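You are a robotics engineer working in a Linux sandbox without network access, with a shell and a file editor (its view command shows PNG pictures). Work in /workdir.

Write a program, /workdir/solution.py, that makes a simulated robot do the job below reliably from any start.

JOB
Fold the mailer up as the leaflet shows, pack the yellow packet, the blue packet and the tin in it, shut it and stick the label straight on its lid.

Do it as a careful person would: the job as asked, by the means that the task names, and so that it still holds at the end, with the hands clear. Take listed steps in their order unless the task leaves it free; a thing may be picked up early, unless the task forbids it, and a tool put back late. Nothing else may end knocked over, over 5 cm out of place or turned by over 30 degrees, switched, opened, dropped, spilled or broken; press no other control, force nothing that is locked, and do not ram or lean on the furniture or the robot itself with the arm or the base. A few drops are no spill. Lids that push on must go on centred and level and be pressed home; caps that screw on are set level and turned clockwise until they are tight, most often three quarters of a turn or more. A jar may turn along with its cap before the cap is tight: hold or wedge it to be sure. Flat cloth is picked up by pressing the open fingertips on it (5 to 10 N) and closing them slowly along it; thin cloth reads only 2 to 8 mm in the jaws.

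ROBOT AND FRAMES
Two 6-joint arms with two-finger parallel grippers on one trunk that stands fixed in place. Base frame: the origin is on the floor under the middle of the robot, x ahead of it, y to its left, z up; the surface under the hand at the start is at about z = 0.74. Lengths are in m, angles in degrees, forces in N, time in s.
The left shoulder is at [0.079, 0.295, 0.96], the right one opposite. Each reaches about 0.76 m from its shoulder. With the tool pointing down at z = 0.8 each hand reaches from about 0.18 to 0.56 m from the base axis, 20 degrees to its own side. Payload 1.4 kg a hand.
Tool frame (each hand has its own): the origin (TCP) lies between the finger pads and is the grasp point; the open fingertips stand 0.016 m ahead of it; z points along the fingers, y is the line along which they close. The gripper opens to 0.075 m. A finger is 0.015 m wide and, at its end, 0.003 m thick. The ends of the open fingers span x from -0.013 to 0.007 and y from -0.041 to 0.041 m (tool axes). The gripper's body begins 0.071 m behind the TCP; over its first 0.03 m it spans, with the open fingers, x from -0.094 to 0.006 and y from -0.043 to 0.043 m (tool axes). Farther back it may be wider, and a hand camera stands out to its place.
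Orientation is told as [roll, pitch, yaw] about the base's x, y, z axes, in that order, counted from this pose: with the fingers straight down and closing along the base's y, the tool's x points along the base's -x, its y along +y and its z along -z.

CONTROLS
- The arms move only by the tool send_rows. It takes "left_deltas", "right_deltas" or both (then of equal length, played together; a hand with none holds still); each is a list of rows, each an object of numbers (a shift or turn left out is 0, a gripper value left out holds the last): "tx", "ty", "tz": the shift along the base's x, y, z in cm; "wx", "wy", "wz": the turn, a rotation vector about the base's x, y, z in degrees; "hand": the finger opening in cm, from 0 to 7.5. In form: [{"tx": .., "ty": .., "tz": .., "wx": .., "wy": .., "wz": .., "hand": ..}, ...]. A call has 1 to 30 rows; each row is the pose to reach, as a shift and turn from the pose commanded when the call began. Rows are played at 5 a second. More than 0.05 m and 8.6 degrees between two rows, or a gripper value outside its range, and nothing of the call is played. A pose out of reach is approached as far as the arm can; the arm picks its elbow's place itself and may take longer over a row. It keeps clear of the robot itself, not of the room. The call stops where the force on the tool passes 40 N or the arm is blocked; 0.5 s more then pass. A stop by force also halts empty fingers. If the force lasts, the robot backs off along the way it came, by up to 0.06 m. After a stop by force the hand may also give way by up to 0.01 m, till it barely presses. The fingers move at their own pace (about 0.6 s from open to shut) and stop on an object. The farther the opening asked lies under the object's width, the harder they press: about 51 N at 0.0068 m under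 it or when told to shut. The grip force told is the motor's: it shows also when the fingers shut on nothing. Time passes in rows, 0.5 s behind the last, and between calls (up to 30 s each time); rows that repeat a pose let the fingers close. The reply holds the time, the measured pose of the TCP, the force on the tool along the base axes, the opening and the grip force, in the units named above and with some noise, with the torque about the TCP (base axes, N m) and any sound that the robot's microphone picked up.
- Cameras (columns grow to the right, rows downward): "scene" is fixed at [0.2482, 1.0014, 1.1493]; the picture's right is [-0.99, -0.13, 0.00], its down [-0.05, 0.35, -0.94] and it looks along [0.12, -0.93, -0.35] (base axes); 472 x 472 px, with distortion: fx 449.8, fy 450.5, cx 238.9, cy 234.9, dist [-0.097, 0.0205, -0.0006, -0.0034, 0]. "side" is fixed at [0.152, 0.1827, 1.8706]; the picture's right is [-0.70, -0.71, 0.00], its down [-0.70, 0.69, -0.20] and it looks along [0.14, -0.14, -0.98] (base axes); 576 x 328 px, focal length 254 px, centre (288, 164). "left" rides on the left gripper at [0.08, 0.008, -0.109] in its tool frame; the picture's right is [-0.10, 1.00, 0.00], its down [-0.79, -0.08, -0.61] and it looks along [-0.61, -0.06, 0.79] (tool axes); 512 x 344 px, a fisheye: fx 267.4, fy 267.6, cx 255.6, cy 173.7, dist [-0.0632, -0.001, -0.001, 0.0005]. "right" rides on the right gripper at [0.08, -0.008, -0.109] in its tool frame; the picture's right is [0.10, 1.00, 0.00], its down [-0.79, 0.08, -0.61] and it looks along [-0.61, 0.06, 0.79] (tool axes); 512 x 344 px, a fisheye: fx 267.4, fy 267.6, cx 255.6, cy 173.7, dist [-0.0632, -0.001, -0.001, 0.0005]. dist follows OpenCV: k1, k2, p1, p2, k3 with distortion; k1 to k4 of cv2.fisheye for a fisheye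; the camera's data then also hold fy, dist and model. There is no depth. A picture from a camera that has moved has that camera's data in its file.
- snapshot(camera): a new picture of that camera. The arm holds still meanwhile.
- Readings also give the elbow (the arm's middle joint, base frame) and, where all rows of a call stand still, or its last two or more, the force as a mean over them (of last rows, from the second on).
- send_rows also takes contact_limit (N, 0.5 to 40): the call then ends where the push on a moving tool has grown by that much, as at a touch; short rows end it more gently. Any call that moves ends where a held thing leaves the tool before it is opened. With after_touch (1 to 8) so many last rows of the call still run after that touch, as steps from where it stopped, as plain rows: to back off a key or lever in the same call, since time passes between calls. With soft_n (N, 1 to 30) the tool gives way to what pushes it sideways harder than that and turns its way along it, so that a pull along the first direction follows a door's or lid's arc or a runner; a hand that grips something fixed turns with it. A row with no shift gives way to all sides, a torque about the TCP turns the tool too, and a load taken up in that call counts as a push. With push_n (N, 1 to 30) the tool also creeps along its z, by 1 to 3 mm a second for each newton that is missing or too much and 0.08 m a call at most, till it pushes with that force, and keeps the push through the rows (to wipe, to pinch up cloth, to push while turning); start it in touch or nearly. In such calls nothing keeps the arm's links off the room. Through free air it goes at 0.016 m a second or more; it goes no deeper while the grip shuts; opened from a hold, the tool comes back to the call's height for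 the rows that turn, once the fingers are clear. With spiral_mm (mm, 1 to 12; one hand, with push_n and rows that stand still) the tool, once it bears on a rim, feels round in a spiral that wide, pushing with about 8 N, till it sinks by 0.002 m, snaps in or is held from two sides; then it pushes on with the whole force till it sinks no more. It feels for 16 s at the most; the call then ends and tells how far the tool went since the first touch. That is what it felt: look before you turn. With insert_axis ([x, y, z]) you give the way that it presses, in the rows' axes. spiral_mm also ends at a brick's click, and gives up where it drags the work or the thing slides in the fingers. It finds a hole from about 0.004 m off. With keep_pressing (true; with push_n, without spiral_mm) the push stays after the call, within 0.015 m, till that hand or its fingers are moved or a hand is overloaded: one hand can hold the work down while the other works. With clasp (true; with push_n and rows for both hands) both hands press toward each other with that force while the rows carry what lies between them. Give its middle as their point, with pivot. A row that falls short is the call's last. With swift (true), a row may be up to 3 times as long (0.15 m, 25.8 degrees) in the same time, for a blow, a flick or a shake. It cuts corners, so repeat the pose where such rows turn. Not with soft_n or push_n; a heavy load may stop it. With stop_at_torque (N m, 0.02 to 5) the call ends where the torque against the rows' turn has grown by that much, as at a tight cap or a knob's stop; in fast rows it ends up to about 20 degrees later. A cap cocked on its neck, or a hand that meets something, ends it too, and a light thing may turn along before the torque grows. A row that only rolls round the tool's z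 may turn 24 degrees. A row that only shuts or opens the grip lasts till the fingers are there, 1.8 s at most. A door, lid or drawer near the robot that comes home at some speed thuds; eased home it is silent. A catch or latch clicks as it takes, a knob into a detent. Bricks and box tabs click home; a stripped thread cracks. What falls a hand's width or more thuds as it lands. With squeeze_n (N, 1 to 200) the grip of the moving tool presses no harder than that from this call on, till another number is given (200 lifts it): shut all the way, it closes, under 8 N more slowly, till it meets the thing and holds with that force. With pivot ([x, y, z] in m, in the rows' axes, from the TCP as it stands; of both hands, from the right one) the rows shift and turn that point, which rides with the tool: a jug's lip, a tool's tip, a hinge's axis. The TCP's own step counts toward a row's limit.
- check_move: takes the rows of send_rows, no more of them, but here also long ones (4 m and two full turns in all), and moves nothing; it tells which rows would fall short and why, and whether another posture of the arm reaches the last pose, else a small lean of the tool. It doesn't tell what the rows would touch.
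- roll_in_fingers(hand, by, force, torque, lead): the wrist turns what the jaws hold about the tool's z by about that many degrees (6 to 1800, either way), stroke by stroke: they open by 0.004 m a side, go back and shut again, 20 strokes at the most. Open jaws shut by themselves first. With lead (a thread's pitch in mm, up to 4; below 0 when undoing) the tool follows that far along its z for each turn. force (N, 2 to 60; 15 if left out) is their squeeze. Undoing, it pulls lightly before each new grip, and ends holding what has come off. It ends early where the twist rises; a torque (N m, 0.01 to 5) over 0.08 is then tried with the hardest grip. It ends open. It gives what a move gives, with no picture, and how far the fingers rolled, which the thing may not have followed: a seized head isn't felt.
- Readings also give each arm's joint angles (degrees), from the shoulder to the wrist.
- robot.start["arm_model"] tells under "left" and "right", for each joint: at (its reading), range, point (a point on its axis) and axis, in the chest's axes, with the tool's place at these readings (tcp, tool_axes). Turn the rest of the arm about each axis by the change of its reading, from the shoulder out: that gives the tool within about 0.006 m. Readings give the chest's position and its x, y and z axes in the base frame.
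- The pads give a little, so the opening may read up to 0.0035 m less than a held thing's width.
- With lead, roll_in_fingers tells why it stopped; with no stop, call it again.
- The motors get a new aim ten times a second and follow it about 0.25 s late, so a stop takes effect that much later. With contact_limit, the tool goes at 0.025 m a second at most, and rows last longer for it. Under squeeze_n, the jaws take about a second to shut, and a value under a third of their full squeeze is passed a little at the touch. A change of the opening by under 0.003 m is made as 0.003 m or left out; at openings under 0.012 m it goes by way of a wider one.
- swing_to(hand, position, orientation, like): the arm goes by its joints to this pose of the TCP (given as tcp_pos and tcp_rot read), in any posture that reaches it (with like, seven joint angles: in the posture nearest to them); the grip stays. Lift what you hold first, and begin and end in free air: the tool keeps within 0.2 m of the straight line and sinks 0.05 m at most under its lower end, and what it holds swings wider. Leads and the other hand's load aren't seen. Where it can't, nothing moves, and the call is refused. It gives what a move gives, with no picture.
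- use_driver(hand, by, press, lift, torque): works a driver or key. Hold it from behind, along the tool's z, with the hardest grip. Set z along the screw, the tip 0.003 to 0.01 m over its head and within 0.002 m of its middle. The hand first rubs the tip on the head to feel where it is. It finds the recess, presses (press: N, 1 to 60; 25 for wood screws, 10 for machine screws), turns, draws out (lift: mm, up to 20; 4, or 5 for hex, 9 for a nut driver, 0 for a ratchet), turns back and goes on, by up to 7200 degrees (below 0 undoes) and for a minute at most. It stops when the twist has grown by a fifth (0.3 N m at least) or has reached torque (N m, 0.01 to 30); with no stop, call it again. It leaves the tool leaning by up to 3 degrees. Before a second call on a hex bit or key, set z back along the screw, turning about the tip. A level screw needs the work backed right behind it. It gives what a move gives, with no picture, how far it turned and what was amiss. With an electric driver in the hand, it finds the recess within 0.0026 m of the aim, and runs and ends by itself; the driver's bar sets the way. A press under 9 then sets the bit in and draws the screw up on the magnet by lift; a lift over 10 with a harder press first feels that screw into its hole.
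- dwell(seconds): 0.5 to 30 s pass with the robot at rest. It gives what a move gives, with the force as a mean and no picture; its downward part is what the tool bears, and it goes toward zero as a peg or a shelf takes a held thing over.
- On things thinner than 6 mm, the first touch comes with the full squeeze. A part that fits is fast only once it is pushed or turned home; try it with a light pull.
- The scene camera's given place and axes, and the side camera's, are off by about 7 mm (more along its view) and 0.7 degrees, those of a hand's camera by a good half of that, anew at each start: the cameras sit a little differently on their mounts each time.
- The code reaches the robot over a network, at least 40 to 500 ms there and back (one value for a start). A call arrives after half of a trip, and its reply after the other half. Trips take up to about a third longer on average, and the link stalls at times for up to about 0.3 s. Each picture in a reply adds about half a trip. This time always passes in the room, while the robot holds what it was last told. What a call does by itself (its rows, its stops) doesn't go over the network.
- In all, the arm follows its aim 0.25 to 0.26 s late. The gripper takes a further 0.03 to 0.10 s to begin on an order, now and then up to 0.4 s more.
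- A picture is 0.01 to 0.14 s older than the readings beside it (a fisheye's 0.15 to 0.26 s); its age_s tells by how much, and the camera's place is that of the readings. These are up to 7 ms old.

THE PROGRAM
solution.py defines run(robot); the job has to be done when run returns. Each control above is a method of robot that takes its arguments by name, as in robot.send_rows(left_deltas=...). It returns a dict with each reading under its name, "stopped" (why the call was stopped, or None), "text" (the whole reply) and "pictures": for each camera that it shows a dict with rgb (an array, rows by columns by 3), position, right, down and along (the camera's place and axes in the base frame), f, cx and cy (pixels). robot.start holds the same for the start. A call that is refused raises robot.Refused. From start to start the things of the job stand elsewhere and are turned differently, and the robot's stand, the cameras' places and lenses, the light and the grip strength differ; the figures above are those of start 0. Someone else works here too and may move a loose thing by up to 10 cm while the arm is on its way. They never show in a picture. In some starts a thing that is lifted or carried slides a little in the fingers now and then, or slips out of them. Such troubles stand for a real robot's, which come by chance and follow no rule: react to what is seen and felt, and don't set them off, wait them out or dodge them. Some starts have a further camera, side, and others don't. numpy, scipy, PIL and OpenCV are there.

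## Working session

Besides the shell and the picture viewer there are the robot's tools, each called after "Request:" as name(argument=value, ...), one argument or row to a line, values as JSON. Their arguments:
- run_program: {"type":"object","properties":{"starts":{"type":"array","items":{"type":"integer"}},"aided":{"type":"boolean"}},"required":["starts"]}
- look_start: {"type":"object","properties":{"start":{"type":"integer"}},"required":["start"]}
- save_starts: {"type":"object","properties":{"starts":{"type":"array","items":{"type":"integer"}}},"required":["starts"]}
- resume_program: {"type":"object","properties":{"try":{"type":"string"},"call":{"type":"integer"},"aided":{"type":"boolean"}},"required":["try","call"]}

Start 0 reads:
clock: 0.0
left_tcp_pos: [0.3337, 0.2145, 0.9891]
left_tcp_rot: [0.3, -0.4, 0.1]
left_ft_force: [-1.2, 0.2, -0.1]
left_ft_torque: [0.03, 0.01, -0.02]
left_grip_width: 0.0751
left_finger_force: 0.1
left_joint angles: [15.3, 12.3, 0.0, 88.8, 78.6, 90.4, 15.3]
left_elbow: [0.133, 0.28, 1.218]
right_tcp_pos: [0.3262, -0.0851, 0.9547]
right_tcp_rot: [0.4, -1.1, 0.1]
right_ft_force: [-0.2, 0.5, 0.2]
right_ft_torque: [0.01, -0.01, -0.03]
right_grip_width: 0.0751
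right_finger_force: 0.1
right_joint angles: [34.8, 22.4, 0.0, 83.3, 73.2, 90.3, 34.8]
right_elbow: [0.1591, -0.2308, 1.2039]
chest position: [-0.0001, -0.0001, 0.96]
chest axes: [[1.0, 0.0004, 0.0], [-0.0004, 1.0, 0.0], [0.0, 0.0, 1.0]]
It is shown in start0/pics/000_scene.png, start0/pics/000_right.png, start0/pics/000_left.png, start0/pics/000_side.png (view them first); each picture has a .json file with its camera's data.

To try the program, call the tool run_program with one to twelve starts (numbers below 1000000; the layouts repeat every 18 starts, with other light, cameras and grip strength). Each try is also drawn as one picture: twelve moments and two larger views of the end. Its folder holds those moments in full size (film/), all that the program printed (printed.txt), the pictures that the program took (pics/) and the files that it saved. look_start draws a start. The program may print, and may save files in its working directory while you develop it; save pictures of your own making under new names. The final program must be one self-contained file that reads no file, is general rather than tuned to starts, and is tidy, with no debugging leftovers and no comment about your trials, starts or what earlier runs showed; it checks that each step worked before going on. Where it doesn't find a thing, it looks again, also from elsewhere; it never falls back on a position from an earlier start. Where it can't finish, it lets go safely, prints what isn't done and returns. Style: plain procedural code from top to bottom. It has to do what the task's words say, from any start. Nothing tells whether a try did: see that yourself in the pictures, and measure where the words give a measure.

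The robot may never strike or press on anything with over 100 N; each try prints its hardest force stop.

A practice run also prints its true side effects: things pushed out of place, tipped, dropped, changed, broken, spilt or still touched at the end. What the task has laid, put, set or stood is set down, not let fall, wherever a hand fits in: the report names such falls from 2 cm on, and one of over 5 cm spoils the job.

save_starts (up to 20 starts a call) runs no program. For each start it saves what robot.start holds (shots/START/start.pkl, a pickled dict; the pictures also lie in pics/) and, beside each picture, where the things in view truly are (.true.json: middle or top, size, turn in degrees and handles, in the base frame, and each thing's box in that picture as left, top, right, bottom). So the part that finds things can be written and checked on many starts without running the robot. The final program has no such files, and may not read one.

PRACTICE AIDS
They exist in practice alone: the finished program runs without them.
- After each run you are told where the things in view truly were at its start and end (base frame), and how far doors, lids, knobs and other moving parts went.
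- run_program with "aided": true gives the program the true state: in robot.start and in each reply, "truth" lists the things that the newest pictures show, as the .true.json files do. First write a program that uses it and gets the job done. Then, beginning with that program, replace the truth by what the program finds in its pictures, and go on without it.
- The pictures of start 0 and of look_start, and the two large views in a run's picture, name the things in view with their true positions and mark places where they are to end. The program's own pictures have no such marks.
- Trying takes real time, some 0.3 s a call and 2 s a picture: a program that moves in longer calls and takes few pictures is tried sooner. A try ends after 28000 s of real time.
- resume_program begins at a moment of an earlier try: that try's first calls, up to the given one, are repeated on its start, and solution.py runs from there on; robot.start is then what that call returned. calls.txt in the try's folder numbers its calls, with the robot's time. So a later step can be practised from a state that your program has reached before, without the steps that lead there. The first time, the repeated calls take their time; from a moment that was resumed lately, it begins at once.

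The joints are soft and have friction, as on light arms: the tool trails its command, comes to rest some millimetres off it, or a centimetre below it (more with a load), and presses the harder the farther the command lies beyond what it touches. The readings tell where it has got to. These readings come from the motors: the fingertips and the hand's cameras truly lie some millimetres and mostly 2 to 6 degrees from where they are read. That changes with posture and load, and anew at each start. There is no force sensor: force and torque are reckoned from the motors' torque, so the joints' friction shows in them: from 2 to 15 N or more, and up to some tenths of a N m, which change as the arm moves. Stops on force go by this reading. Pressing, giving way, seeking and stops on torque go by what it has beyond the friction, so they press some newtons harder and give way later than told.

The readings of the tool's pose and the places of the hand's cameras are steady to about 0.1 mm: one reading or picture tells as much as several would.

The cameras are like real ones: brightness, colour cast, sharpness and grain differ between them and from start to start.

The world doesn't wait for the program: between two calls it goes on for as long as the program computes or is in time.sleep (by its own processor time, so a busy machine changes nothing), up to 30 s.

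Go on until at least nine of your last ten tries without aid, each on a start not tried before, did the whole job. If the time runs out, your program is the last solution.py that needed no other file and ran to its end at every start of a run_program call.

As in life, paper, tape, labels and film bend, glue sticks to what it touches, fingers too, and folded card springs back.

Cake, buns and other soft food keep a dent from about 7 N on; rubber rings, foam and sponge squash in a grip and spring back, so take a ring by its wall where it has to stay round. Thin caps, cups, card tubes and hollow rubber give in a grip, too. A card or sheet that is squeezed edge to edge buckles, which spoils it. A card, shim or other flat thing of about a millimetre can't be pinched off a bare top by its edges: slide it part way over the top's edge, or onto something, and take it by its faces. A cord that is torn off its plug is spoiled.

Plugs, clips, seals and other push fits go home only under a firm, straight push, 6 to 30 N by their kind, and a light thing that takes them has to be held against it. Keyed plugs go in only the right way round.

```bash
cd /workdir; ls -laR . | head -50; cat start0/pics/*.json; nproc; free -g; python3 -V; pip list 2>/dev/null
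```

```text
.:
total 16
drwxr-xr-x  4 agent agent 4096 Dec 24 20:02 .
drwxr-xr-x 22 root  root  4096 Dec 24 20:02 ..
drwxr-xr-x  2 agent agent 4096 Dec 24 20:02 pics
drwxr-xr-x  3 agent agent 4096 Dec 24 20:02 start0

./pics:
total 8
drwxr-xr-x 2 agent agent 4096 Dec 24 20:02 .
drwxr-xr-x 4 agent agent 4096 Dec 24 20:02 ..

./start0:
total 12
drwxr-xr-x 3 agent agent 4096 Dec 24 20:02 .
drwxr-xr-x 4 agent agent 4096 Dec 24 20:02 ..
drwxr-xr-x 2 agent agent 4096 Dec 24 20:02 pics

./start0/pics:
total 1076
drwxr-xr-x 2 agent agent   4096 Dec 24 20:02 .
drwxr-xr-x 3 agent agent   4096 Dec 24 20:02 ..
-rw-r--r-- 1 agent agent    274 Jan  1  1970 000_left.json
-rw-r--r-- 1 agent agent 245239 Jan  1  1970 000_left.png
-rw-r--r-- 1 agent agent    274 Jan  1  1970 000_right.json
-rw-r--r-- 1 agent agent 281284 Jan  1  1970 000_right.png
-rw-r--r-- 1 agent agent    278 Jan  1  1970 000_scene.json
-rw-r--r-- 1 agent agent 274826 Jan  1  1970 000_scene.png
-rw-r--r-- 1 agent agent    197 Jan  1  1970 000_side.json
-rw-r--r-- 1 agent agent 269453 Jan  1  1970 000_side.png
{"position": [0.2527, 0.222, 1.0979], "right": [0.0954, 0.9954, 0.0068], "down": [0.7824, -0.0793, 0.6177], "along": [0.6154, -0.0536, -0.7863], "f": 267.4, "cx": 255.6, "cy": 173.7, "fy": 267.6, "dist": [-0.0632, -0.001, -0.001, 0.0005], "model": "fisheye", "age_s": 0.233}{"position": [0.2437, -0.0933, 1.0627], "right": [-0.1004, 0.995, 0.0047], "down": [0.7741, 0.0751, 0.6286], "along": [0.6251, 0.0667, -0.7777], "f": 267.4, "cx": 255.6, "cy": 173.7, "fy": 267.6, "dist": [-0.0632, -0.001, -0.001, 0.0005], "model": "fisheye", "age_s": 0.235}{"position": [0.2482, 1.0014, 1.1493], "right": [-0.9911, -0.1331, 0.0], "down": [-0.0467, 0.3478, -0.9364], "along": [0.1246, -0.9281, -0.3509], "f": 449.8, "cx": 238.9, "cy":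 234.9, "fy": 450.5, "dist": [-0.097, 0.0205, -0.0006, -0.0034, 0], "model": "radial", "age_s": 0.067}{"position": [0.152, 0.1827, 1.8706], "right": [-0.7008, -0.7133, 0.0], "down": [-0.6985, 0.6863, -0.2026], "along": [0.1445, -0.142, -0.9793], "f": 253.9, "cx": 288.0, "cy": 164.0, "age_s": 0.066}2
               total        used        free      shared  buff/cache   available
Mem:               3           0           3           0           0           3
Swap:              0           0           0
Python 3.13.15
```

View /workdir/start0/pics/000_scene.png

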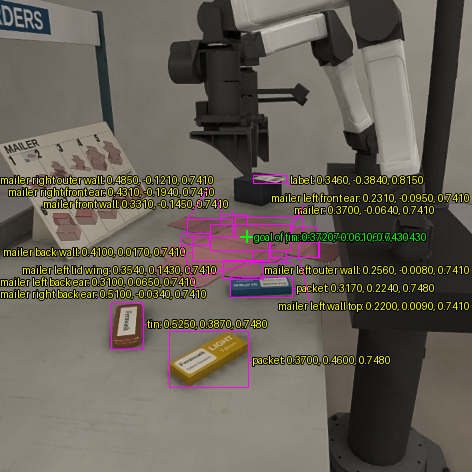

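View /workdir/start0/pics/000_right.png

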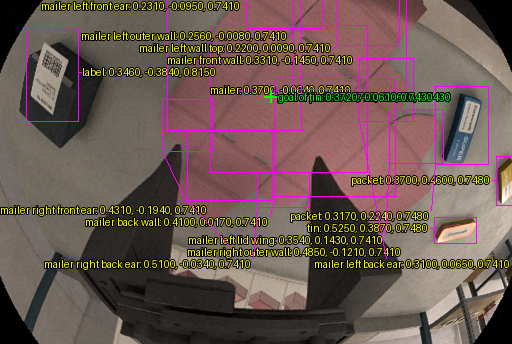

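View /workdir/start0/pics/000_left.png

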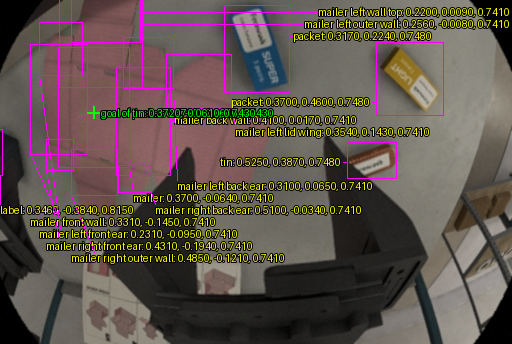

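View /workdir/start0/pics/000_side.png

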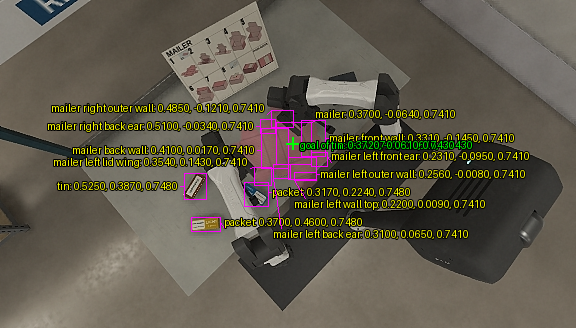

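Request:
save_starts(
  starts=[0,1,2,3,4,5,6,7,8,9,10,11,12,13,14,15,16,17],
)

```text
shots/0: start.pkl, pics/000_scene.true.json, pics/000_right.true.json, pics/000_left.true.json, pics/000_side.true.json
shots/1: start.pkl, pics/000_scene.true.json, pics/000_right.true.json, pics/000_left.true.json, pics/000_side.true.json
shots/2: start.pkl, pics/000_scene.true.json, pics/000_right.true.json, pics/000_left.true.json, pics/000_side.true.json
shots/3: start.pkl, pics/000_scene.true.json, pics/000_right.true.json, pics/000_left.true.json, pics/000_side.true.json
shots/4: start.pkl, pics/000_scene.true.json, pics/000_right.true.json, pics/000_left.true.json, pics/000_side.true.json
shots/5: start.pkl, pics/000_scene.true.json, pics/000_right.true.json, pics/000_left.true.json, pics/000_side.true.json
shots/6: start.pkl, pics/000_scene.true.json, pics/000_right.true.json, pics/000_left.true.json, pics/000_side.true.json
shots/7: start.pkl, pics/000_scene.true.json, pics/000_right.true.json, pics/000_left.true.json, pics/000_side.true.json
shots/8: start.pkl, pics/000_scene.true.json, pics/000_right.true.json, pics/000_left.true.json, pics/000_side.true.json
shots/9: start.pkl, pics/000_scene.true.json, pics/000_right.true.json, pics/000_left.true.json, pics/000_side.true.json
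shots/10: start.pkl, pics/000_scene.true.json, pics/000_right.true.json, pics/000_left.true.json, pics/000_side.true.json
shots/11: start.pkl, pics/000_scene.true.json, pics/000_right.true.json, pics/000_left.true.json, pics/000_side.true.json
shots/12: start.pkl, pics/000_scene.true.json, pics/000_right.true.json, pics/000_left.true.json, pics/000_side.true.json
shots/13: start.pkl, pics/000_scene.true.json, pics/000_right.true.json, pics/000_left.true.json, pics/000_side.true.json
shots/14: start.pkl, pics/000_scene.true.json, pics/000_right.true.json, pics/000_left.true.json, pics/000_side.true.json
shots/15: start.pkl, pics/000_scene.true.json, pics/000_right.true.json, pics/000_left.true.json, pics/000_side.true.json
shots/16: start.pkl, pics/000_scene.true.json, pics/000_right.true.json, pics/000_left.true.json, pics/000_side.true.json
shots/17: start.pkl, pics/000_scene.true.json, pics/000_right.true.json, pics/000_left.true.json, pics/000_side.true.json
```

```bash
cd /workdir; ls -la shots/0 shots/0/pics; cat shots/0/pics/000_side.true.json; echo; python3 -c "
import pickle
s=pickle.load(open('shots/0/start.pkl','rb'))
for k,v in s.items():
    if k=='pictures':
        for c,p in v.items(): print(c,{a:(b.shape if a=='rgb' else b) for a,b in p.items()})
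    else: print(k,':',v)
"; python3 -c "
import numpy,scipy,cv2,PIL
print(numpy.__version__,scipy.__version__,cv2.__version__,PIL.__version__)"; python3 -c "import matplotlib"; python3 -c "import mujoco"
```

```text
shots/0:
total 2256
drwxr-xr-x  3 agent agent    4096 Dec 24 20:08 .
drwxr-xr-x 20 agent agent    4096 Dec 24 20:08 ..
drwxr-xr-x  2 agent agent    4096 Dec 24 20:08 pics
-rw-r--r--  1 agent agent 2297238 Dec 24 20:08 start.pkl

shots/0/pics:
total 1032
drwxr-xr-x 2 agent agent   4096 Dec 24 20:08 .
drwxr-xr-x 3 agent agent   4096 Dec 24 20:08 ..
-rw-r--r-- 1 agent agent    274 Jan  1  1970 000_left.json
-rw-r--r-- 1 agent agent 224158 Jan  1  1970 000_left.png
-rw-r--r-- 1 agent agent   3230 Jan  1  1970 000_left.true.json
-rw-r--r-- 1 agent agent    274 Jan  1  1970 000_right.json
-rw-r--r-- 1 agent agent 269101 Jan  1  1970 000_right.png
-rw-r--r-- 1 agent agent   3246 Jan  1  1970 000_right.true.json
-rw-r--r-- 1 agent agent    278 Jan  1  1970 000_scene.json
-rw-r--r-- 1 agent agent 258183 Jan  1  1970 000_scene.png
-rw-r--r-- 1 agent agent   3258 Jan  1  1970 000_scene.true.json
-rw-r--r-- 1 agent agent    197 Jan  1  1970 000_side.json
-rw-r--r-- 1 agent agent 256297 Jan  1  1970 000_side.png
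-rw-r--r-- 1 agent agent   3200 Jan  1  1970 000_side.true.json
{"time_s": 0.0, "things": [{"name": "mailer", "centre": [0.37, -0.064, 0.741], "size": [0.181, 0.108, 0.003], "yaw": -26.0, "tilt": 0, "foot_top_z": [0.74, 0.743], "box": [276, 122, 311, 164]}, {"name": "packet", "centre": [0.37, 0.46, 0.748], "size": [0.116, 0.046, 0.016], "yaw": -127.0, "tilt": 0, "foot_top_z": [0.74, 0.756], "box": [191, 217, 220, 231]}, {"name": "mailer inside", "top": [0.372, -0.061, 0.743], "size": [0.137, 0.081], "yaw": -26.0}, {"name": "packet", "centre": [0.317, 0.224, 0.748], "size": [0.116, 0.046, 0.016], "yaw": 11.0, "tilt": 0, "foot_top_z": [0.74, 0.756], "box": [244, 182, 268, 206]}, {"name": "tin", "centre": [0.525, 0.387, 0.748], "size": [0.116, 0.046, 0.016], "yaw": 108.0, "tilt": 0, "foot_top_z": [0.74, 0.756], "box": [184, 173, 206, 199]}, {"name": "label", "centre": [0.346, -0.384, 0.815], "size": [0.06, 0.09, 0.0], "yaw": -119.0, "tilt": 0, "foot_top_z": [0.814, 0.816]}, {"name": "mailer front wall", "centre": [0.331, -0.145, 0.741], "moves": "turns", "axis": [-0.9, 0.44, 0.0], "pivot": [0.347, -0.113, 0.741], "now": 0.0, "shut_open": [90.0, 0.0], "box": [301, 120, 325, 156]}, {"name": "mailer left front ear", "centre": [0.231, -0.095, 0.741], "handles": [[0.217, -0.084, 0.741]], "moves": "turns", "axis": [0.44, 0.9, 0.0], "pivot": [0.252, -0.108, 0.741], "now": -0.0, "shut_open": [90.0, 0.0], "box": [311, 152, 327, 166]}, {"name": "mailer left outer wall", "centre": [0.256, -0.008, 0.741], "moves": "turns", "axis": [0.44, 0.9, 0.0], "pivot": [0.289, -0.024, 0.741], "now": -0.0, "shut_open": [90.0, 0.0], "box": [288, 157, 316, 179]}, {"name": "mailer right front ear", "centre": [0.431, -0.194, 0.741], "handles": [[0.449, -0.198, 0.741]], "moves": "turns", "axis": [-0.44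, -0.9, 0.0], "pivot": [0.409, -0.185, 0.741], "now": -0.0, "shut_open": [90.0, 0.0]}, {"name": "mailer back wall", "centre": [0.41, 0.017, 0.741], "moves": "turns", "axis": [0.9, -0.44, 0.0], "pivot": [0.394, -0.016, 0.741], "now": -0.0, "shut_open": [90.0, 0.0], "box": [261, 128, 288, 168]}, {"name": "mailer left lid wing", "centre": [0.354, 0.143, 0.741], "handles": [[0.332, 0.164, 0.741]], "moves": "turns", "axis": [0.44, 0.9, 0.0], "pivot": [0.378, 0.13, 0.741], "now": 0.0, "shut_open": [90.0, 0.0], "box": [254, 167, 271, 185]}, {"name": "mailer right outer wall", "centre": [0.485, -0.121, 0.741], "moves": "turns", "axis": [-0.44, -0.9, 0.0], "pivot": [0.452, -0.104, 0.741], "now": -0.0, "shut_open": [90.0, 0.0], "box": [271, 110, 293, 127]}, {"name": "mailer left wall top", "centre": [0.22, 0.009, 0.741], "moves": "turns", "axis": [0.44, 0.9, 0.0], "pivot": [0.223, 0.008, 0.741], "now": -0.0, "shut_open": [90.0, 0.0], "box": [294, 172, 316, 180]}, {"name": "mailer left back ear", "centre": [0.31, 0.065, 0.741], "handles": [[0.292, 0.069, 0.741]], "moves": "turns", "axis": [0.44, 0.9, 0.0], "pivot": [0.332, 0.056, 0.741], "now": 0.0, "shut_open": [90.0, 0.0], "box": [273, 164, 290, 178]}, {"name": "mailer right back ear", "centre": [0.51, -0.034, 0.741], "handles": [[0.524, -0.045, 0.741]], "moves": "turns", "axis": [-0.44, -0.9, 0.0], "pivot": [0.489, -0.021, 0.741], "now": 0.0, "shut_open": [90.0, 0.0], "box": [260, 119, 275, 133]}]}
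stopped : None
text : clock: 0.0
left_tcp_pos: [0.3337, 0.2145, 0.9891]
left_tcp_rot: [0.3, -0.4, 0.1]
left_ft_force: [-1.2, 0.2, -0.1]
left_ft_torque: [0.03, 0.01, -0.02]
left_grip_width: 0.0751
left_finger_force: 0.1
left_joint angles: [15.3, 12.3, 0.0, 88.8, 78.6, 90.4, 15.3]
left_elbow: [0.133, 0.28, 1.218]
right_tcp_pos: [0.3262, -0.0851, 0.9547]
right_tcp_rot: [0.4, -1.1, 0.1]
right_ft_force: [-0.2, 0.5, 0.2]
right_ft_torque: [0.01, -0.01, -0.03]
right_grip_width: 0.0751
right_finger_force: 0.1
right_joint angles: [34.8, 22.4, 0.0, 83.3, 73.2, 90.3, 34.8]
right_elbow: [0.1591, -0.2308, 1.2039]
chest position: [-0.0001, -0.0001, 0.96]
chest axes: [[1.0, 0.0004, 0.0], [-0.0004, 1.0, 0.0], [0.0, 0.0, 1.0]]
clock : 0.0
left_tcp_pos : [0.3337, 0.2145, 0.9891]
left_tcp_rot : [0.3, -0.4, 0.1]
left_ft_force : [-1.2, 0.2, -0.1]
left_ft_torque : [0.03, 0.01, -0.02]
left_grip_width : 0.0751
left_finger_force : 0.1
left_joint angles : [15.3, 12.3, 0.0, 88.8, 78.6, 90.4, 15.3]
left_elbow : [0.133, 0.28, 1.218]
right_tcp_pos : [0.3262, -0.0851, 0.9547]
right_tcp_rot : [0.4, -1.1, 0.1]
right_ft_force : [-0.2, 0.5, 0.2]
right_ft_torque : [0.01, -0.01, -0.03]
right_grip_width : 0.0751
right_finger_force : 0.1
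right_joint angles : [34.8, 22.4, 0.0, 83.3, 73.2, 90.3, 34.8]
right_elbow : [0.1591, -0.2308, 1.2039]
chest position : [-0.0001, -0.0001, 0.96]
chest axes : [[1.0, 0.0004, 0.0], [-0.0004, 1.0, 0.0], [0.0, 0.0, 1.0]]
scene {'position': array([0.2482, 1.0014, 1.1493]), 'right': array([-0.9911, -0.1331,  0.    ]), 'down': array([-0.0467,  0.3478, -0.9364]), 'along': array([ 0.1246, -0.9281, -0.3509]), 'f': 449.8, 'cx': 238.9, 'cy': 234.9, 'fy': 450.5, 'dist': array([-0.097 ,  0.0205, -0.0006, -0.0034,  0.    ]), 'model': 'radial', 'age_s': 0.067, 'rgb': (472, 472, 3)}
right {'position': array([ 0.2437, -0.0933,  1.0627]), 'right': array([-0.1004,  0.995 ,  0.0047]), 'down': array([0.7741, 0.0751, 0.6286]), 'along': array([ 0.6251,  0.0667, -0.7777]), 'f': 267.4, 'cx': 255.6, 'cy': 173.7, 'fy': 267.6, 'dist': array([-0.0632, -0.001 , -0.001 ,  0.0005]), 'model': 'fisheye', 'age_s': 0.235, 'rgb': (344, 512, 3)}
left {'position': array([0.2527, 0.222 , 1.0979]), 'right': array([0.0954, 0.9954, 0.0068]), 'down': array([ 0.7824, -0.0793,  0.6177]), 'along': array([ 0.6154, -0.0536, -0.7863]), 'f': 267.4, 'cx': 255.6, 'cy': 173.7, 'fy': 267.6, 'dist': array([-0.0632, -0.001 , -0.001 ,  0.0005]), 'model': 'fisheye', 'age_s': 0.233, 'rgb': (344, 512, 3)}
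side {'position': array([0.152 , 0.1827, 1.8706]), 'right': array([-0.7008, -0.7133,  0.    ]), 'down': array([-0.6985,  0.6863, -0.2026]), 'along': array([ 0.1445, -0.142 , -0.9793]), 'f': 253.9, 'cx': 288.0, 'cy': 164.0, 'age_s': 0.066, 'rgb': (328, 576, 3)}
arm_model : {'left': {'at': [15.3, 12.26, 0.0, 88.83, 78.63, 90.42, 15.33], 'range': [[-148.0, 173.0], [-88.0, 118.0], [0.0, 0.0], [2.0, 175.0], [-88.0, 88.0], [2.0, 178.0], [-118.0, 118.0]], 'point': [[0.06, 0.3, -0.0409], [0.0793, 0.2947, 0.0], [0.0793, 0.2947, 0.0], [0.1334, 0.2799, 0.258], [0.3764, 0.2134, 0.2697], [0.4148, 0.2029, 0.1959], [0.377, 0.2136, 0.1604]], 'axis': [[0.0, 0.0, -1.0], [0.2638, 0.9646, 0.0], [0.0, 0.0, 0.0], [0.2638, 0.9646, 0.0], [0.2638, 0.9646, 0.0], [0.9646, -0.2638, 0.0049], [-0.0067, -0.0059, 1.0]], 'slides': [False, False, False, False, False, False, False], 'tcp': [0.3339, 0.2143, 0.0291], 'tool_axes': [[-1.0, -0.0006, -0.0067], [-0.0007, 1.0, 0.0059], [0.0067, 0.0059, -1.0]]}, 'right': {'at': [34.84, 22.36, 0.0, 83.31, 73.19, 90.33, 34.76], 'range': [[-148.0, 173.0], [-88.0, 118.0], [0.0, 0.0], [2.0, 175.0], [-88.0, 88.0], [2.0, 178.0], [-118.0, 118.0]], 'point': [[0.06, -0.3, -0.0409], [0.0764, -0.2886, 0.0], [0.0764, -0.2886, 0.0], [0.1588, -0.2312, 0.2441], [0.3658, -0.0872, 0.2357], [0.3994, -0.0638, 0.1625], [0.3677, -0.0861, 0.1264]], 'axis': [[0.0, 0.0, 1.0], [-0.5713, 0.8208, 0.0], [0.0, 0.0, 0.0], [-0.5713, 0.8208, 0.0], [-0.5713, 0.8208, 0.0], [-0.8206, -0.5712, -0.0197], [0.0195, 0.0065, -0.9998]], 'slides': [False, False, False, False, False, False, False], 'tcp': [0.3262, -0.0853, -0.0054], 'tool_axes': [[-0.9998, -0.0012, -0.0195], [-0.0013, 1.0, 0.0065], [0.0195, 0.0065, -0.9998]]}}
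2.3.5 1.16.1 4.12.0 12.3.0Traceback (most recent call last):
  File "<string>", line 1, in <module>
    import matplotlib
ModuleNotFoundError: No module named 'matplotlib'
```

View /workdir/tmp/a.png

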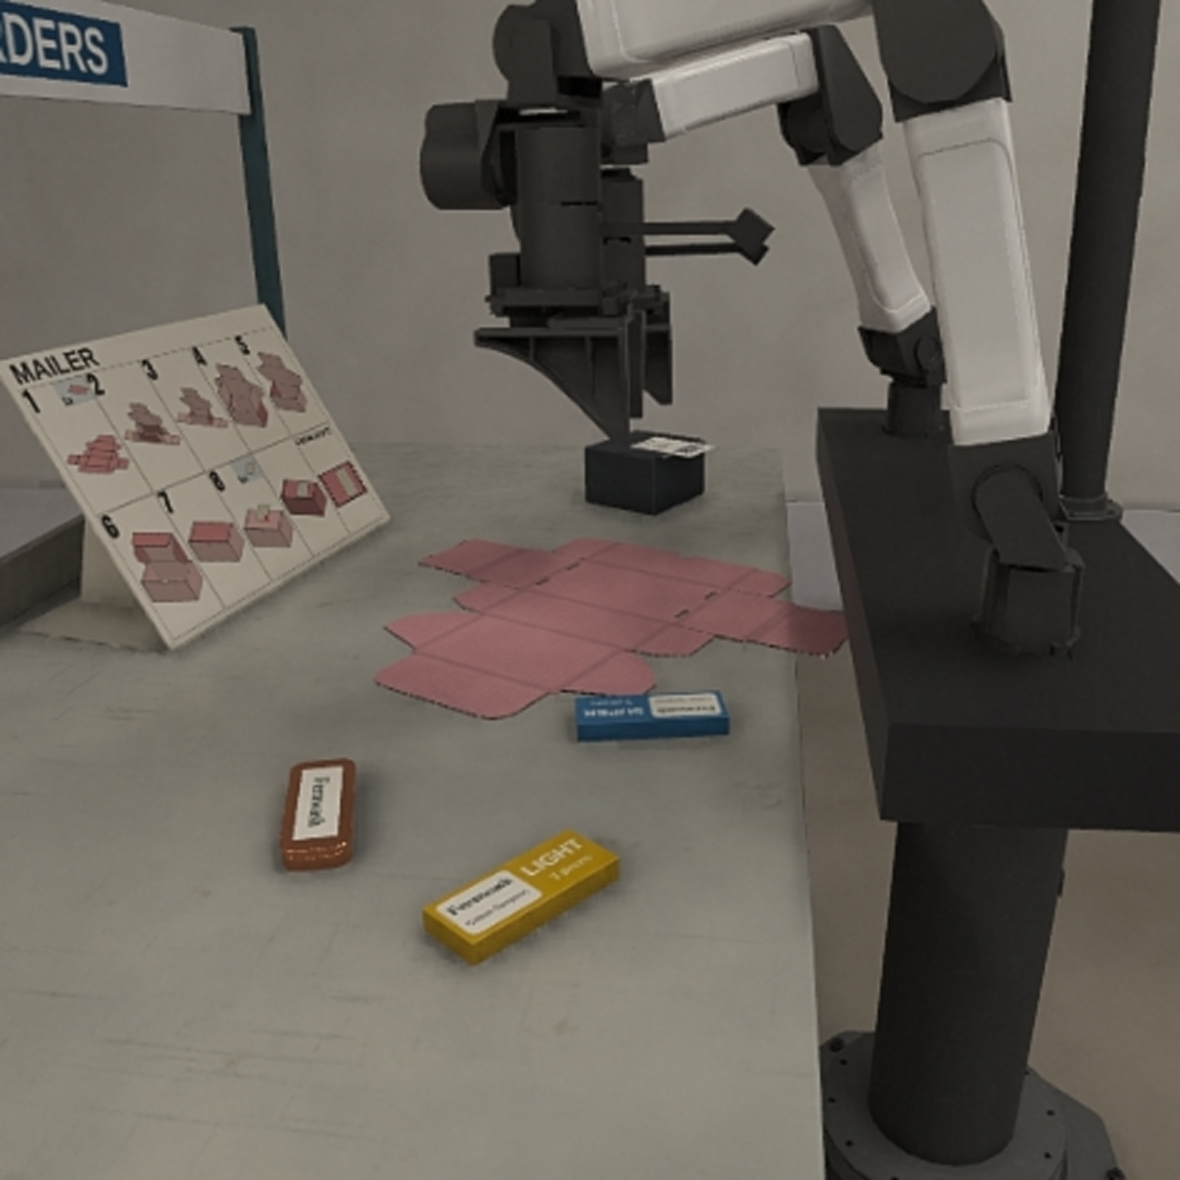

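View /workdir/tmp/b.png

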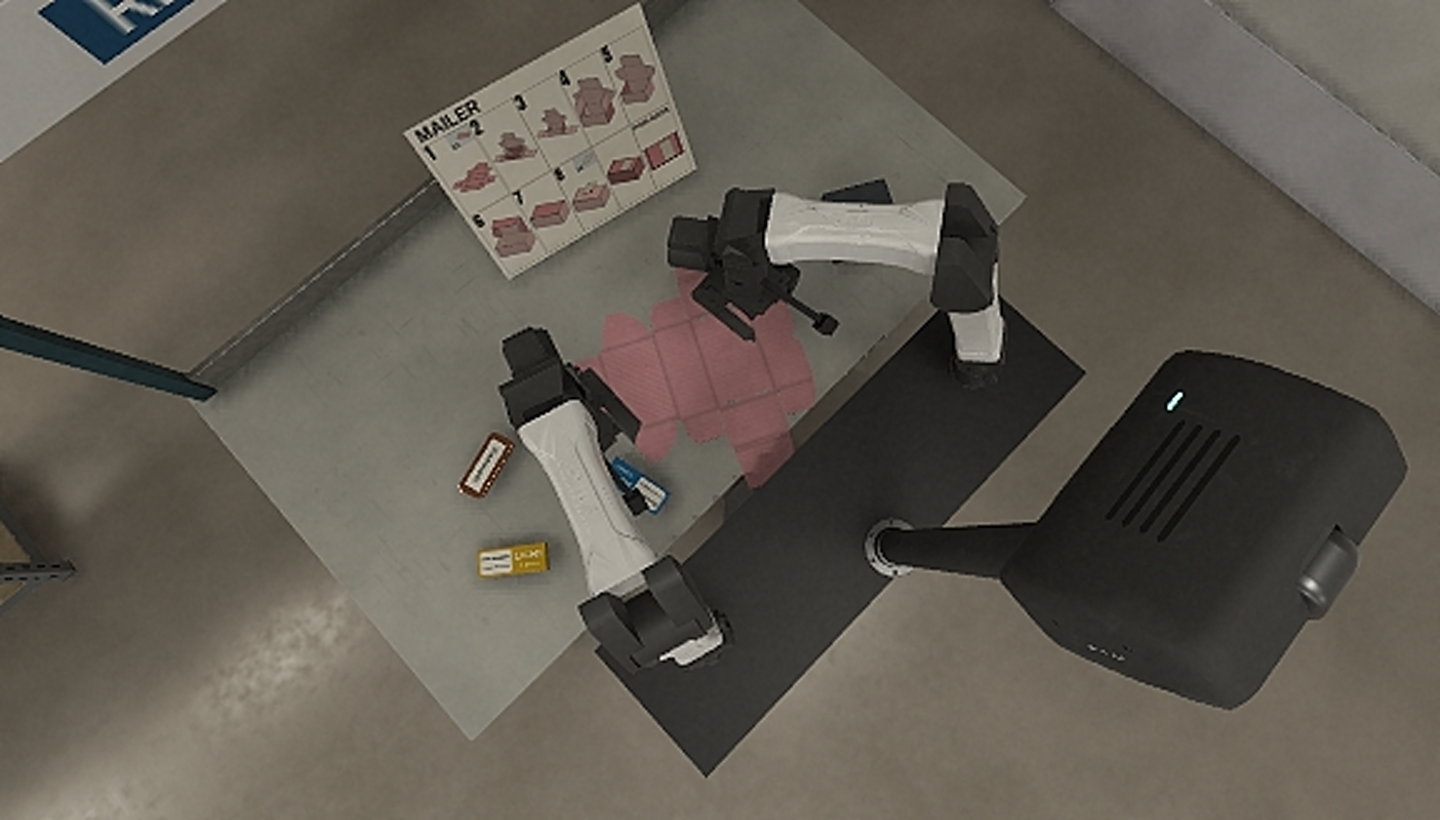

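View /workdir/tmp/c.png

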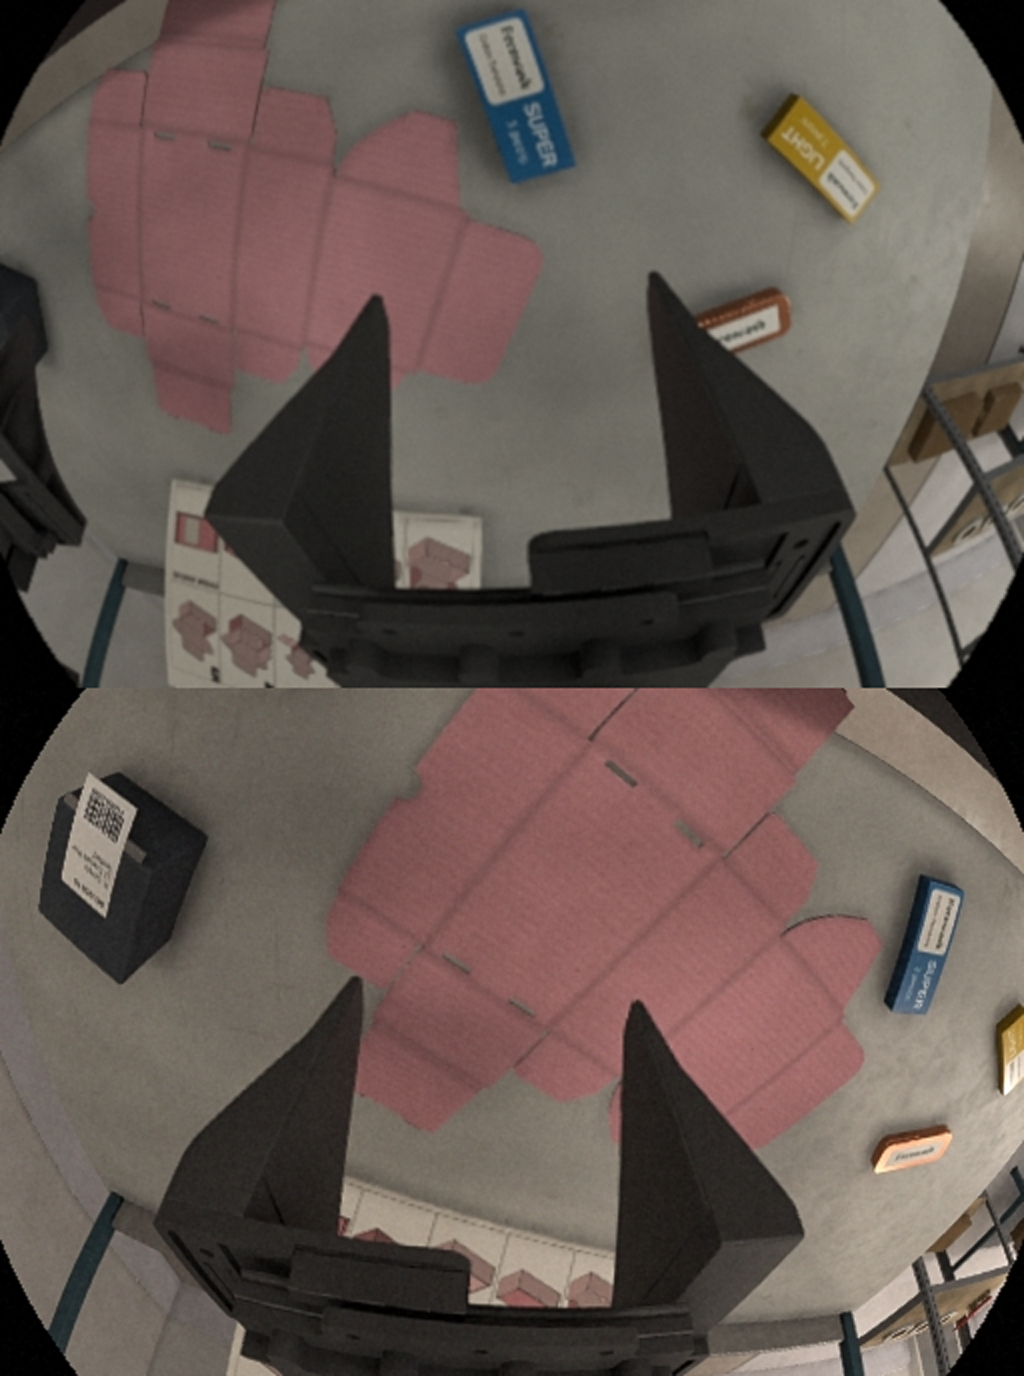

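```bash
cd /workdir; python3 - <<'E'
import cv2, numpy as np, json, glob, pickle
for s in range(18):
    th={}
    for c in ['scene','side','left','right']:
        try: t=json.load(open(f'shots/{s}/pics/000_{c}.true.json'))
        except: continue
        for x in t['things']:
            th[(x['name'],tuple(x.get('centre',x.get('top'))))]=x
    st=pickle.load(open(f'shots/{s}/start.pkl','rb'))
    print(s, list(st['pictures']), st['left_tcp_pos'], st['right_tcp_pos'], st['pictures']['scene']['position'], st['pictures']['side']['position'],st['chest position'])
    for k,x in th.items():
        if 'moves' not in x: print('   ',x['name'],x.get('centre',x.get('top')),x['size'],x['yaw'])
    print('   ',sorted(x['name'][7:] for x in th.values() if 'moves' in x))
def sheet(c,w,h,cols):
    ims=[]
    for s in range(18):
        im=cv2.imread(f'shots/{s}/pics/000_{c}.png')
        im=cv2.resize(im,(w,h),interpolation=cv2.INTER_AREA); cv2.putText(im,str(s),(5,25),0,0.9,(0,255,255),2); ims.append(im)
    while len(ims)%cols: ims.append(np.zeros_like(ims[0]))
    return np.vstack([np.hstack(ims[i:i+cols]) for i in range(0,len(ims),cols)])
cv2.imwrite('tmp/a.png',sheet('side',576,328,3))
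cv2.imwrite('tmp/b.png',sheet('scene',380,380,5))
E
```

```text
0 ['scene', 'right', 'left', 'side'] [0.3337, 0.2145, 0.9891] [0.3262, -0.0851, 0.9547] [0.2482 1.0014 1.1493] [0.152  0.1827 1.8706] [-0.0001, -0.0001, 0.96]
    mailer [0.37, -0.064, 0.741] [0.181, 0.108, 0.003] -26.0
    packet [0.37, 0.46, 0.748] [0.116, 0.046, 0.016] -127.0
    mailer inside [0.372, -0.061, 0.743] [0.137, 0.081] -26.0
    packet [0.317, 0.224, 0.748] [0.116, 0.046, 0.016] 11.0
    tin [0.525, 0.387, 0.748] [0.116, 0.046, 0.016] 108.0
    label [0.346, -0.384, 0.815] [0.06, 0.09, 0.0] -119.0
    ['back wall', 'front wall', 'left back ear', 'left front ear', 'left lid wing', 'left outer wall', 'left wall top', 'right back ear', 'right front ear', 'right outer wall']
1 ['scene', 'right', 'left', 'side'] [0.2836, 0.57, 0.9567] [0.3251, -0.081, 0.955] [0.4311 1.0438 1.0749] [0.265  0.3956 1.8377] [0.0001, 0.0002, 0.96]
    mailer [0.428, -0.019, 0.741] [0.181, 0.108, 0.003] 129.0
    packet [0.575, 0.229, 0.748] [0.116, 0.046, 0.016] 47.0
    mailer inside [0.425, -0.021, 0.743] [0.137, 0.081] 129.0
    packet [0.498, 0.407, 0.748] [0.116, 0.046, 0.016] -64.0
    tin [0.38, 0.412, 0.748] [0.116, 0.046, 0.016] 82.0
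    label [0.472, -0.419, 0.815] [0.06, 0.09, 0.0] -124.0
    ['back wall', 'left back ear', 'left lid wing', 'left outer wall', 'lid', 'right back ear', 'right lid wing', 'right outer wall', 'right wall top', 'tuck flap']
2 ['scene', 'right', 'left', 'side'] [0.2907, 0.5654, 0.9556] [0.2825, -0.4312, 0.9534] [1.1524 1.105  1.3765] [0.2743 0.014  1.8733] [-0.0, -0.0, 0.96]
    mailer [0.485, -0.043, 0.741] [0.181, 0.108, 0.003] 144.0
    packet [0.451, 0.376, 0.748] [0.116, 0.046, 0.016] -130.0
    mailer inside [0.483, -0.046, 0.743] [0.137, 0.081] 144.0
    packet [0.408, 0.208, 0.748] [0.116, 0.046, 0.016] 30.0
    tin [0.603, 0.389, 0.748] [0.116, 0.046, 0.016] 175.0
    label [0.405, -0.336, 0.815] [0.06, 0.09, 0.0] -126.0
    label feeder [0.436, -0.358, 0.777] [0.12, 0.118, 0.075] -126.0
    ['back wall', 'left back ear', 'left lid wing', 'lid', 'right back ear', 'right lid wing', 'tuck flap']
3 ['scene', 'right', 'left', 'side'] [0.2409, 0.4888, 0.9929] [0.3148, -0.1105, 0.9555] [ 0.2648 -0.8585  1.2629] [ 0.5958 -0.0404  1.8954] [0.0, 0.0, 0.9601]
    mailer [0.441, -0.024, 0.741] [0.181, 0.108, 0.003] -92.0
    packet [0.436, 0.342, 0.748] [0.116, 0.046, 0.016] -122.0
    mailer inside [0.445, -0.025, 0.743] [0.137, 0.081] -92.0
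    packet [0.651, 0.35, 0.748] [0.116, 0.046, 0.016] 132.0
    tin [0.702, 0.217, 0.748] [0.116, 0.046, 0.016] -32.0
    label [0.467, -0.389, 0.815] [0.06, 0.09, 0.0] -78.0
    ['back wall', 'front wall', 'left front ear', 'left outer wall', 'left wall top', 'right back ear', 'right front ear', 'right inner wall', 'right outer wall', 'right wall top']
4 ['scene', 'right', 'left', 'side'] [0.25, 0.4742, 0.9944] [0.2651, -0.072, 0.9782] [0.2901 0.915  1.1289] [0.225  0.1406 1.8277] [0.0001, -0.0, 0.96]
    mailer [0.357, -0.085, 0.741] [0.181, 0.108, 0.003] -80.0
    packet [0.362, 0.326, 0.748] [0.116, 0.046, 0.016] -72.0
    mailer inside [0.361, -0.085, 0.743] [0.137, 0.081] -80.0
    packet [0.589, 0.208, 0.748] [0.116, 0.046, 0.016] -60.0
    tin [0.663, 0.329, 0.748] [0.116, 0.046, 0.016] -164.0
    label [0.454, -0.413, 0.815] [0.06, 0.09, 0.0] -76.0
    ['back wall', 'front wall', 'left back ear', 'left front ear', 'left inner wall', 'left outer wall', 'left wall top', 'right front ear', 'right outer wall', 'right wall top']
5 ['scene', 'right', 'left', 'side'] [0.307, 0.2482, 0.9782] [0.3018, -0.3944, 0.953] [0.165  0.9901 1.2656] [ 0.1918 -0.1106  1.8719] [-0.0, -0.0001, 0.96]
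    mailer [0.397, -0.002, 0.741] [0.181, 0.108, 0.003] 6.0
    packet [0.563, 0.312, 0.748] [0.116, 0.046, 0.016] 127.0
    mailer inside [0.397, 0.002, 0.743] [0.137, 0.081] 6.0
    packet [0.331, 0.41, 0.748] [0.116, 0.046, 0.016] 55.0
    tin [0.487, 0.504, 0.748] [0.116, 0.046, 0.016] 121.0
    label [0.266, -0.317, 0.815] [0.06, 0.09, 0.0] -97.0
    label feeder [0.304, -0.322, 0.777] [0.12, 0.118, 0.075] -97.0
    ['back wall', 'left back ear', 'left front ear', 'left lid wing', 'left outer wall', 'lid', 'right back ear', 'right lid wing', 'tuck flap']
6 ['scene', 'right', 'left', 'side'] [0.3105, 0.1212, 0.9556] [0.3198, -0.0965, 0.9555] [ 0.3754 -0.8519  1.2003] [0.9607 0.0497 2.066 ] [-0.0, -0.0001, 0.9602]
    mailer [0.408, -0.07, 0.741] [0.181, 0.108, 0.003] -80.0
    packet [0.383, 0.315, 0.748] [0.116, 0.046, 0.016] 112.0
    mailer inside [0.412, -0.07, 0.743] [0.137, 0.081] -80.0
    packet [0.492, 0.282, 0.748] [0.116, 0.046, 0.016] -97.0
    tin [0.547, 0.143, 0.748] [0.116, 0.046, 0.016] -142.0
    label [0.513, -0.341, 0.815] [0.06, 0.09, 0.0] -91.0
    ['back wall', 'front wall', 'left back ear', 'left front ear', 'left inner wall', 'left outer wall', 'left wall top', 'right front ear', 'right outer wall', 'right wall top']
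7 ['scene', 'right', 'left', 'side'] [0.2738, 0.2827, 1.0114] [0.272, 0.0171, 0.9562] [ 0.1086 -0.9031  1.0877] [0.2118 0.1614 1.9266] [-0.0, -0.0, 0.9601]
    mailer [0.32, 0.102, 0.741] [0.181, 0.108, 0.003] -121.0
    packet [0.285, 0.443, 0.748] [0.116, 0.046, 0.016] 44.0
    mailer inside [0.324, 0.1, 0.743] [0.137, 0.081] -121.0
    packet [0.414, 0.452, 0.748] [0.116, 0.046, 0.016] -63.0
    tin [0.599, 0.262, 0.748] [0.116, 0.046, 0.016] -149.0
    label [0.261, -0.335, 0.815] [0.06, 0.09, 0.0] -97.0
    ['back wall', 'front wall', 'left front ear', 'lid', 'right back ear', 'right front ear', 'right inner wall', 'right lid wing', 'right outer wall', 'right wall top']
8 ['scene', 'right', 'left', 'side'] [0.2191, 0.5053, 1.0239] [0.3258, -0.0786, 0.9553] [0.0907 0.9783 1.136 ] [0.2738 0.4273 1.8349] [0.0002, 0.0, 0.96]
    mailer [0.429, 0.017, 0.741] [0.181, 0.108, 0.003] -66.0
    packet [0.655, 0.414, 0.748] [0.116, 0.046, 0.016] -53.0
    mailer inside [0.433, 0.019, 0.743] [0.137, 0.081] -66.0
    packet [0.39, 0.353, 0.748] [0.116, 0.046, 0.016] 107.0
    tin [0.636, 0.297, 0.748] [0.116, 0.046, 0.016] -7.0
    label [0.315, -0.349, 0.815] [0.06, 0.09, 0.0] -78.0
    label feeder [0.352, -0.341, 0.777] [0.12, 0.118, 0.075] -78.0
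    ['back wall', 'front wall', 'left front ear', 'left outer wall', 'right back ear', 'right front ear', 'right inner wall', 'right outer wall', 'right wall top']
9 ['scene', 'right', 'left', 'side'] [0.3139, 0.3303, 1.0279] [0.3128, -0.3604, 0.9525] [0.1096 0.9194 1.2956] [0.3411 0.4099 1.8241] [0.0001, -0.0001, 0.9601]
    mailer [0.433, 0.127, 0.741] [0.181, 0.108, 0.003] 149.0
    packet [0.364, 0.468, 0.748] [0.116, 0.046, 0.016] 77.0
    mailer inside [0.431, 0.124, 0.743] [0.137, 0.081] 149.0
    packet [0.577, 0.328, 0.748] [0.116, 0.046, 0.016] 157.0
    tin [0.524, 0.553, 0.748] [0.116, 0.046, 0.016] 32.0
    label [0.372, -0.199, 0.815] [0.06, 0.09, 0.0] -118.0
    label feeder [0.406, -0.217, 0.777] [0.12, 0.118, 0.075] -118.0
    ['front wall', 'left lid wing', 'lid', 'right back ear', 'right front ear', 'right inner wall', 'right outer wall', 'right wall top', 'tuck flap']
10 ['scene', 'right', 'left', 'side'] [0.3154, 0.24, 0.9554] [0.2684, -0.0279, 0.955] [ 0.2874 -1.1943  1.3545] [0.2858 0.122  1.9195] [-0.0001, 0.0, 0.9601]
    mailer [0.318, 0.043, 0.741] [0.181, 0.108, 0.003] -89.0
    packet [0.545, 0.334, 0.748] [0.116, 0.046, 0.016] -162.0
    mailer inside [0.322, 0.043, 0.743] [0.137, 0.081] -89.0
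    packet [0.43, 0.455, 0.748] [0.116, 0.046, 0.016] -149.0
    tin [0.568, 0.236, 0.748] [0.116, 0.046, 0.016] 177.0
    label [0.268, -0.288, 0.815] [0.06, 0.09, 0.0] -102.0
    ['front wall', 'left back ear', 'left front ear', 'left inner wall', 'left outer wall', 'left wall top', 'right back ear', 'right front ear', 'right outer wall', 'right wall top']
11 ['scene', 'right', 'left', 'side'] [0.2763, 0.5768, 0.9566] [0.2913, -0.4209, 0.9991] [0.4831 1.0422 1.2224] [ 0.3108 -0.2503  1.8477] [-0.0001, -0.0001, 0.96]
    mailer [0.533, -0.013, 0.741] [0.181, 0.108, 0.003] 61.0
    packet [0.494, 0.351, 0.748] [0.116, 0.046, 0.016] 68.0
    mailer inside [0.53, -0.011, 0.743] [0.137, 0.081] 61.0
    packet [0.715, 0.333, 0.748] [0.116, 0.046, 0.016] 73.0
    tin [0.676, 0.487, 0.748] [0.116, 0.046, 0.016] 86.0
    label [0.467, -0.322, 0.815] [0.06, 0.09, 0.0] -115.0
    label feeder [0.502, -0.339, 0.777] [0.12, 0.118, 0.075] -115.0
    ['left inner wall', 'left outer wall', 'left wall top']
12 ['scene', 'right', 'left', 'side'] [0.2082, 0.5166, 0.9855] [0.2696, -0.05, 0.978] [ 0.0257 -0.809   1.2406] [0.2204 0.1731 1.8892] [-0.0002, -0.0001, 0.96]
    mailer [0.479, 0.087, 0.741] [0.181, 0.108, 0.003] 94.0
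    packet [0.342, 0.298, 0.748] [0.116, 0.046, 0.016] 53.0
    mailer inside [0.475, 0.087, 0.743] [0.137, 0.081] 94.0
    packet [0.609, 0.45, 0.748] [0.116, 0.046, 0.016] -10.0
    tin [0.614, 0.371, 0.748] [0.116, 0.046, 0.016] -1.0
    label [0.418, -0.37, 0.815] [0.06, 0.09, 0.0] -119.0
    ['back wall', 'left back ear', 'left inner wall', 'left lid wing', 'left outer wall', 'left wall top', 'lid', 'right back ear', 'right lid wing', 'tuck flap']
13 ['scene', 'right', 'left', 'side'] [0.3215, 0.3387, 0.9545] [0.3021, -0.388, 0.978] [0.0086 0.8937 1.1542] [ 0.2858 -0.0736  1.8563] [-0.0001, -0.0001, 0.9598]
    mailer [0.481, 0.046, 0.741] [0.181, 0.108, 0.003] -42.0
    packet [0.34, 0.412, 0.748] [0.116, 0.046, 0.016] 53.0
    mailer inside [0.484, 0.049, 0.743] [0.137, 0.081] -42.0
    packet [0.449, 0.465, 0.748] [0.116, 0.046, 0.016] -72.0
    tin [0.644, 0.401, 0.748] [0.116, 0.046, 0.016] -127.0
    label [0.399, -0.279, 0.815] [0.06, 0.09, 0.0] -112.0
    label feeder [0.435, -0.293, 0.777] [0.12, 0.118, 0.075] -112.0
    ['back wall', 'left back ear', 'left front ear', 'left inner wall', 'left lid wing', 'left outer wall', 'left wall top', 'lid', 'tuck flap']
14 ['scene', 'right', 'left', 'side'] [0.2418, 0.4895, 0.9551] [0.2773, -0.4405, 0.9538] [-0.174   1.5796  1.2073] [ 0.3849 -0.1348  1.8758] [-0.0003, -0.0, 0.9599]
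    mailer [0.451, -0.053, 0.741] [0.181, 0.108, 0.003] -71.0
    packet [0.453, 0.265, 0.748] [0.116, 0.046, 0.016] -93.0
    mailer inside [0.455, -0.052, 0.743] [0.137, 0.081] -71.0
    packet [0.615, 0.382, 0.748] [0.116, 0.046, 0.016] 1.0
    tin [0.639, 0.274, 0.748] [0.116, 0.046, 0.016] -78.0
    label [0.442, -0.36, 0.815] [0.06, 0.09, 0.0] -119.0
    label feeder [0.475, -0.378, 0.777] [0.12, 0.118, 0.075] -119.0
    ['front wall', 'left inner wall', 'right front ear', 'right inner wall', 'right outer wall', 'right wall top']
15 ['scene', 'right', 'left', 'side'] [0.343, 0.1946, 0.9554] [0.2598, -0.0805, 1.0143] [ 0.159  -0.7384  1.2728] [0.3282 0.1014 1.8081] [0.0002, 0.0001, 0.9601]
    mailer [0.491, 0.023, 0.741] [0.181, 0.108, 0.003] -130.0
    packet [0.343, 0.178, 0.748] [0.116, 0.046, 0.016] 168.0
    mailer inside [0.494, 0.021, 0.743] [0.137, 0.081] -130.0
    packet [0.421, 0.365, 0.748] [0.116, 0.046, 0.016] 127.0
    tin [0.603, 0.302, 0.748] [0.116, 0.046, 0.016] 10.0
    label [0.566, -0.298, 0.815] [0.06, 0.09, 0.0] -123.0
    ['front wall', 'left front ear', 'left inner wall', 'left outer wall', 'left wall top', 'right back ear', 'right front ear', 'right inner wall', 'right outer wall', 'right wall top']
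16 ['scene', 'right', 'left', 'side'] [0.2894, 0.3164, 1.0287] [0.273, 0.0253, 0.955] [0.2755 1.4058 1.1638] [0.1525 0.0527 1.8362] [-0.0001, 0.0001, 0.9599]
    mailer [0.341, 0.116, 0.741] [0.181, 0.108, 0.003] -55.0
    packet [0.309, 0.427, 0.748] [0.116, 0.046, 0.016] 106.0
    mailer inside [0.345, 0.118, 0.743] [0.137, 0.081] -55.0
    packet [0.395, 0.484, 0.748] [0.116, 0.046, 0.016] -99.0
    tin [0.527, 0.416, 0.748] [0.116, 0.046, 0.016] 35.0
    label [0.425, -0.234, 0.815] [0.06, 0.09, 0.0] -127.0
    ['back wall', 'front wall', 'left front ear', 'left inner wall', 'left outer wall', 'right back ear', 'right front ear', 'right inner wall', 'right outer wall', 'right wall top']
17 ['scene', 'right', 'left', 'side'] [0.3439, 0.3334, 0.9549] [0.2719, -0.0362, 0.9546] [ 0.5633 -0.8223  1.223 ] [0.4591 0.2365 1.8897] [0.0001, -0.0, 0.9601]
    mailer [0.535, 0.04, 0.741] [0.181, 0.108, 0.003] 66.0
    packet [0.366, 0.504, 0.748] [0.116, 0.046, 0.016] 88.0
    mailer inside [0.531, 0.042, 0.743] [0.137, 0.081] 66.0
    packet [0.496, 0.531, 0.748] [0.116, 0.046, 0.016] 57.0
    tin [0.667, 0.393, 0.748] [0.116, 0.046, 0.016] 80.0
    label [0.532, -0.321, 0.815] [0.06, 0.09, 0.0] -107.0
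    ['back wall', 'left back ear', 'left inner wall', 'left lid wing', 'left outer wall', 'left wall top', 'lid', 'right back ear', 'right lid wing', 'tuck flap']
```

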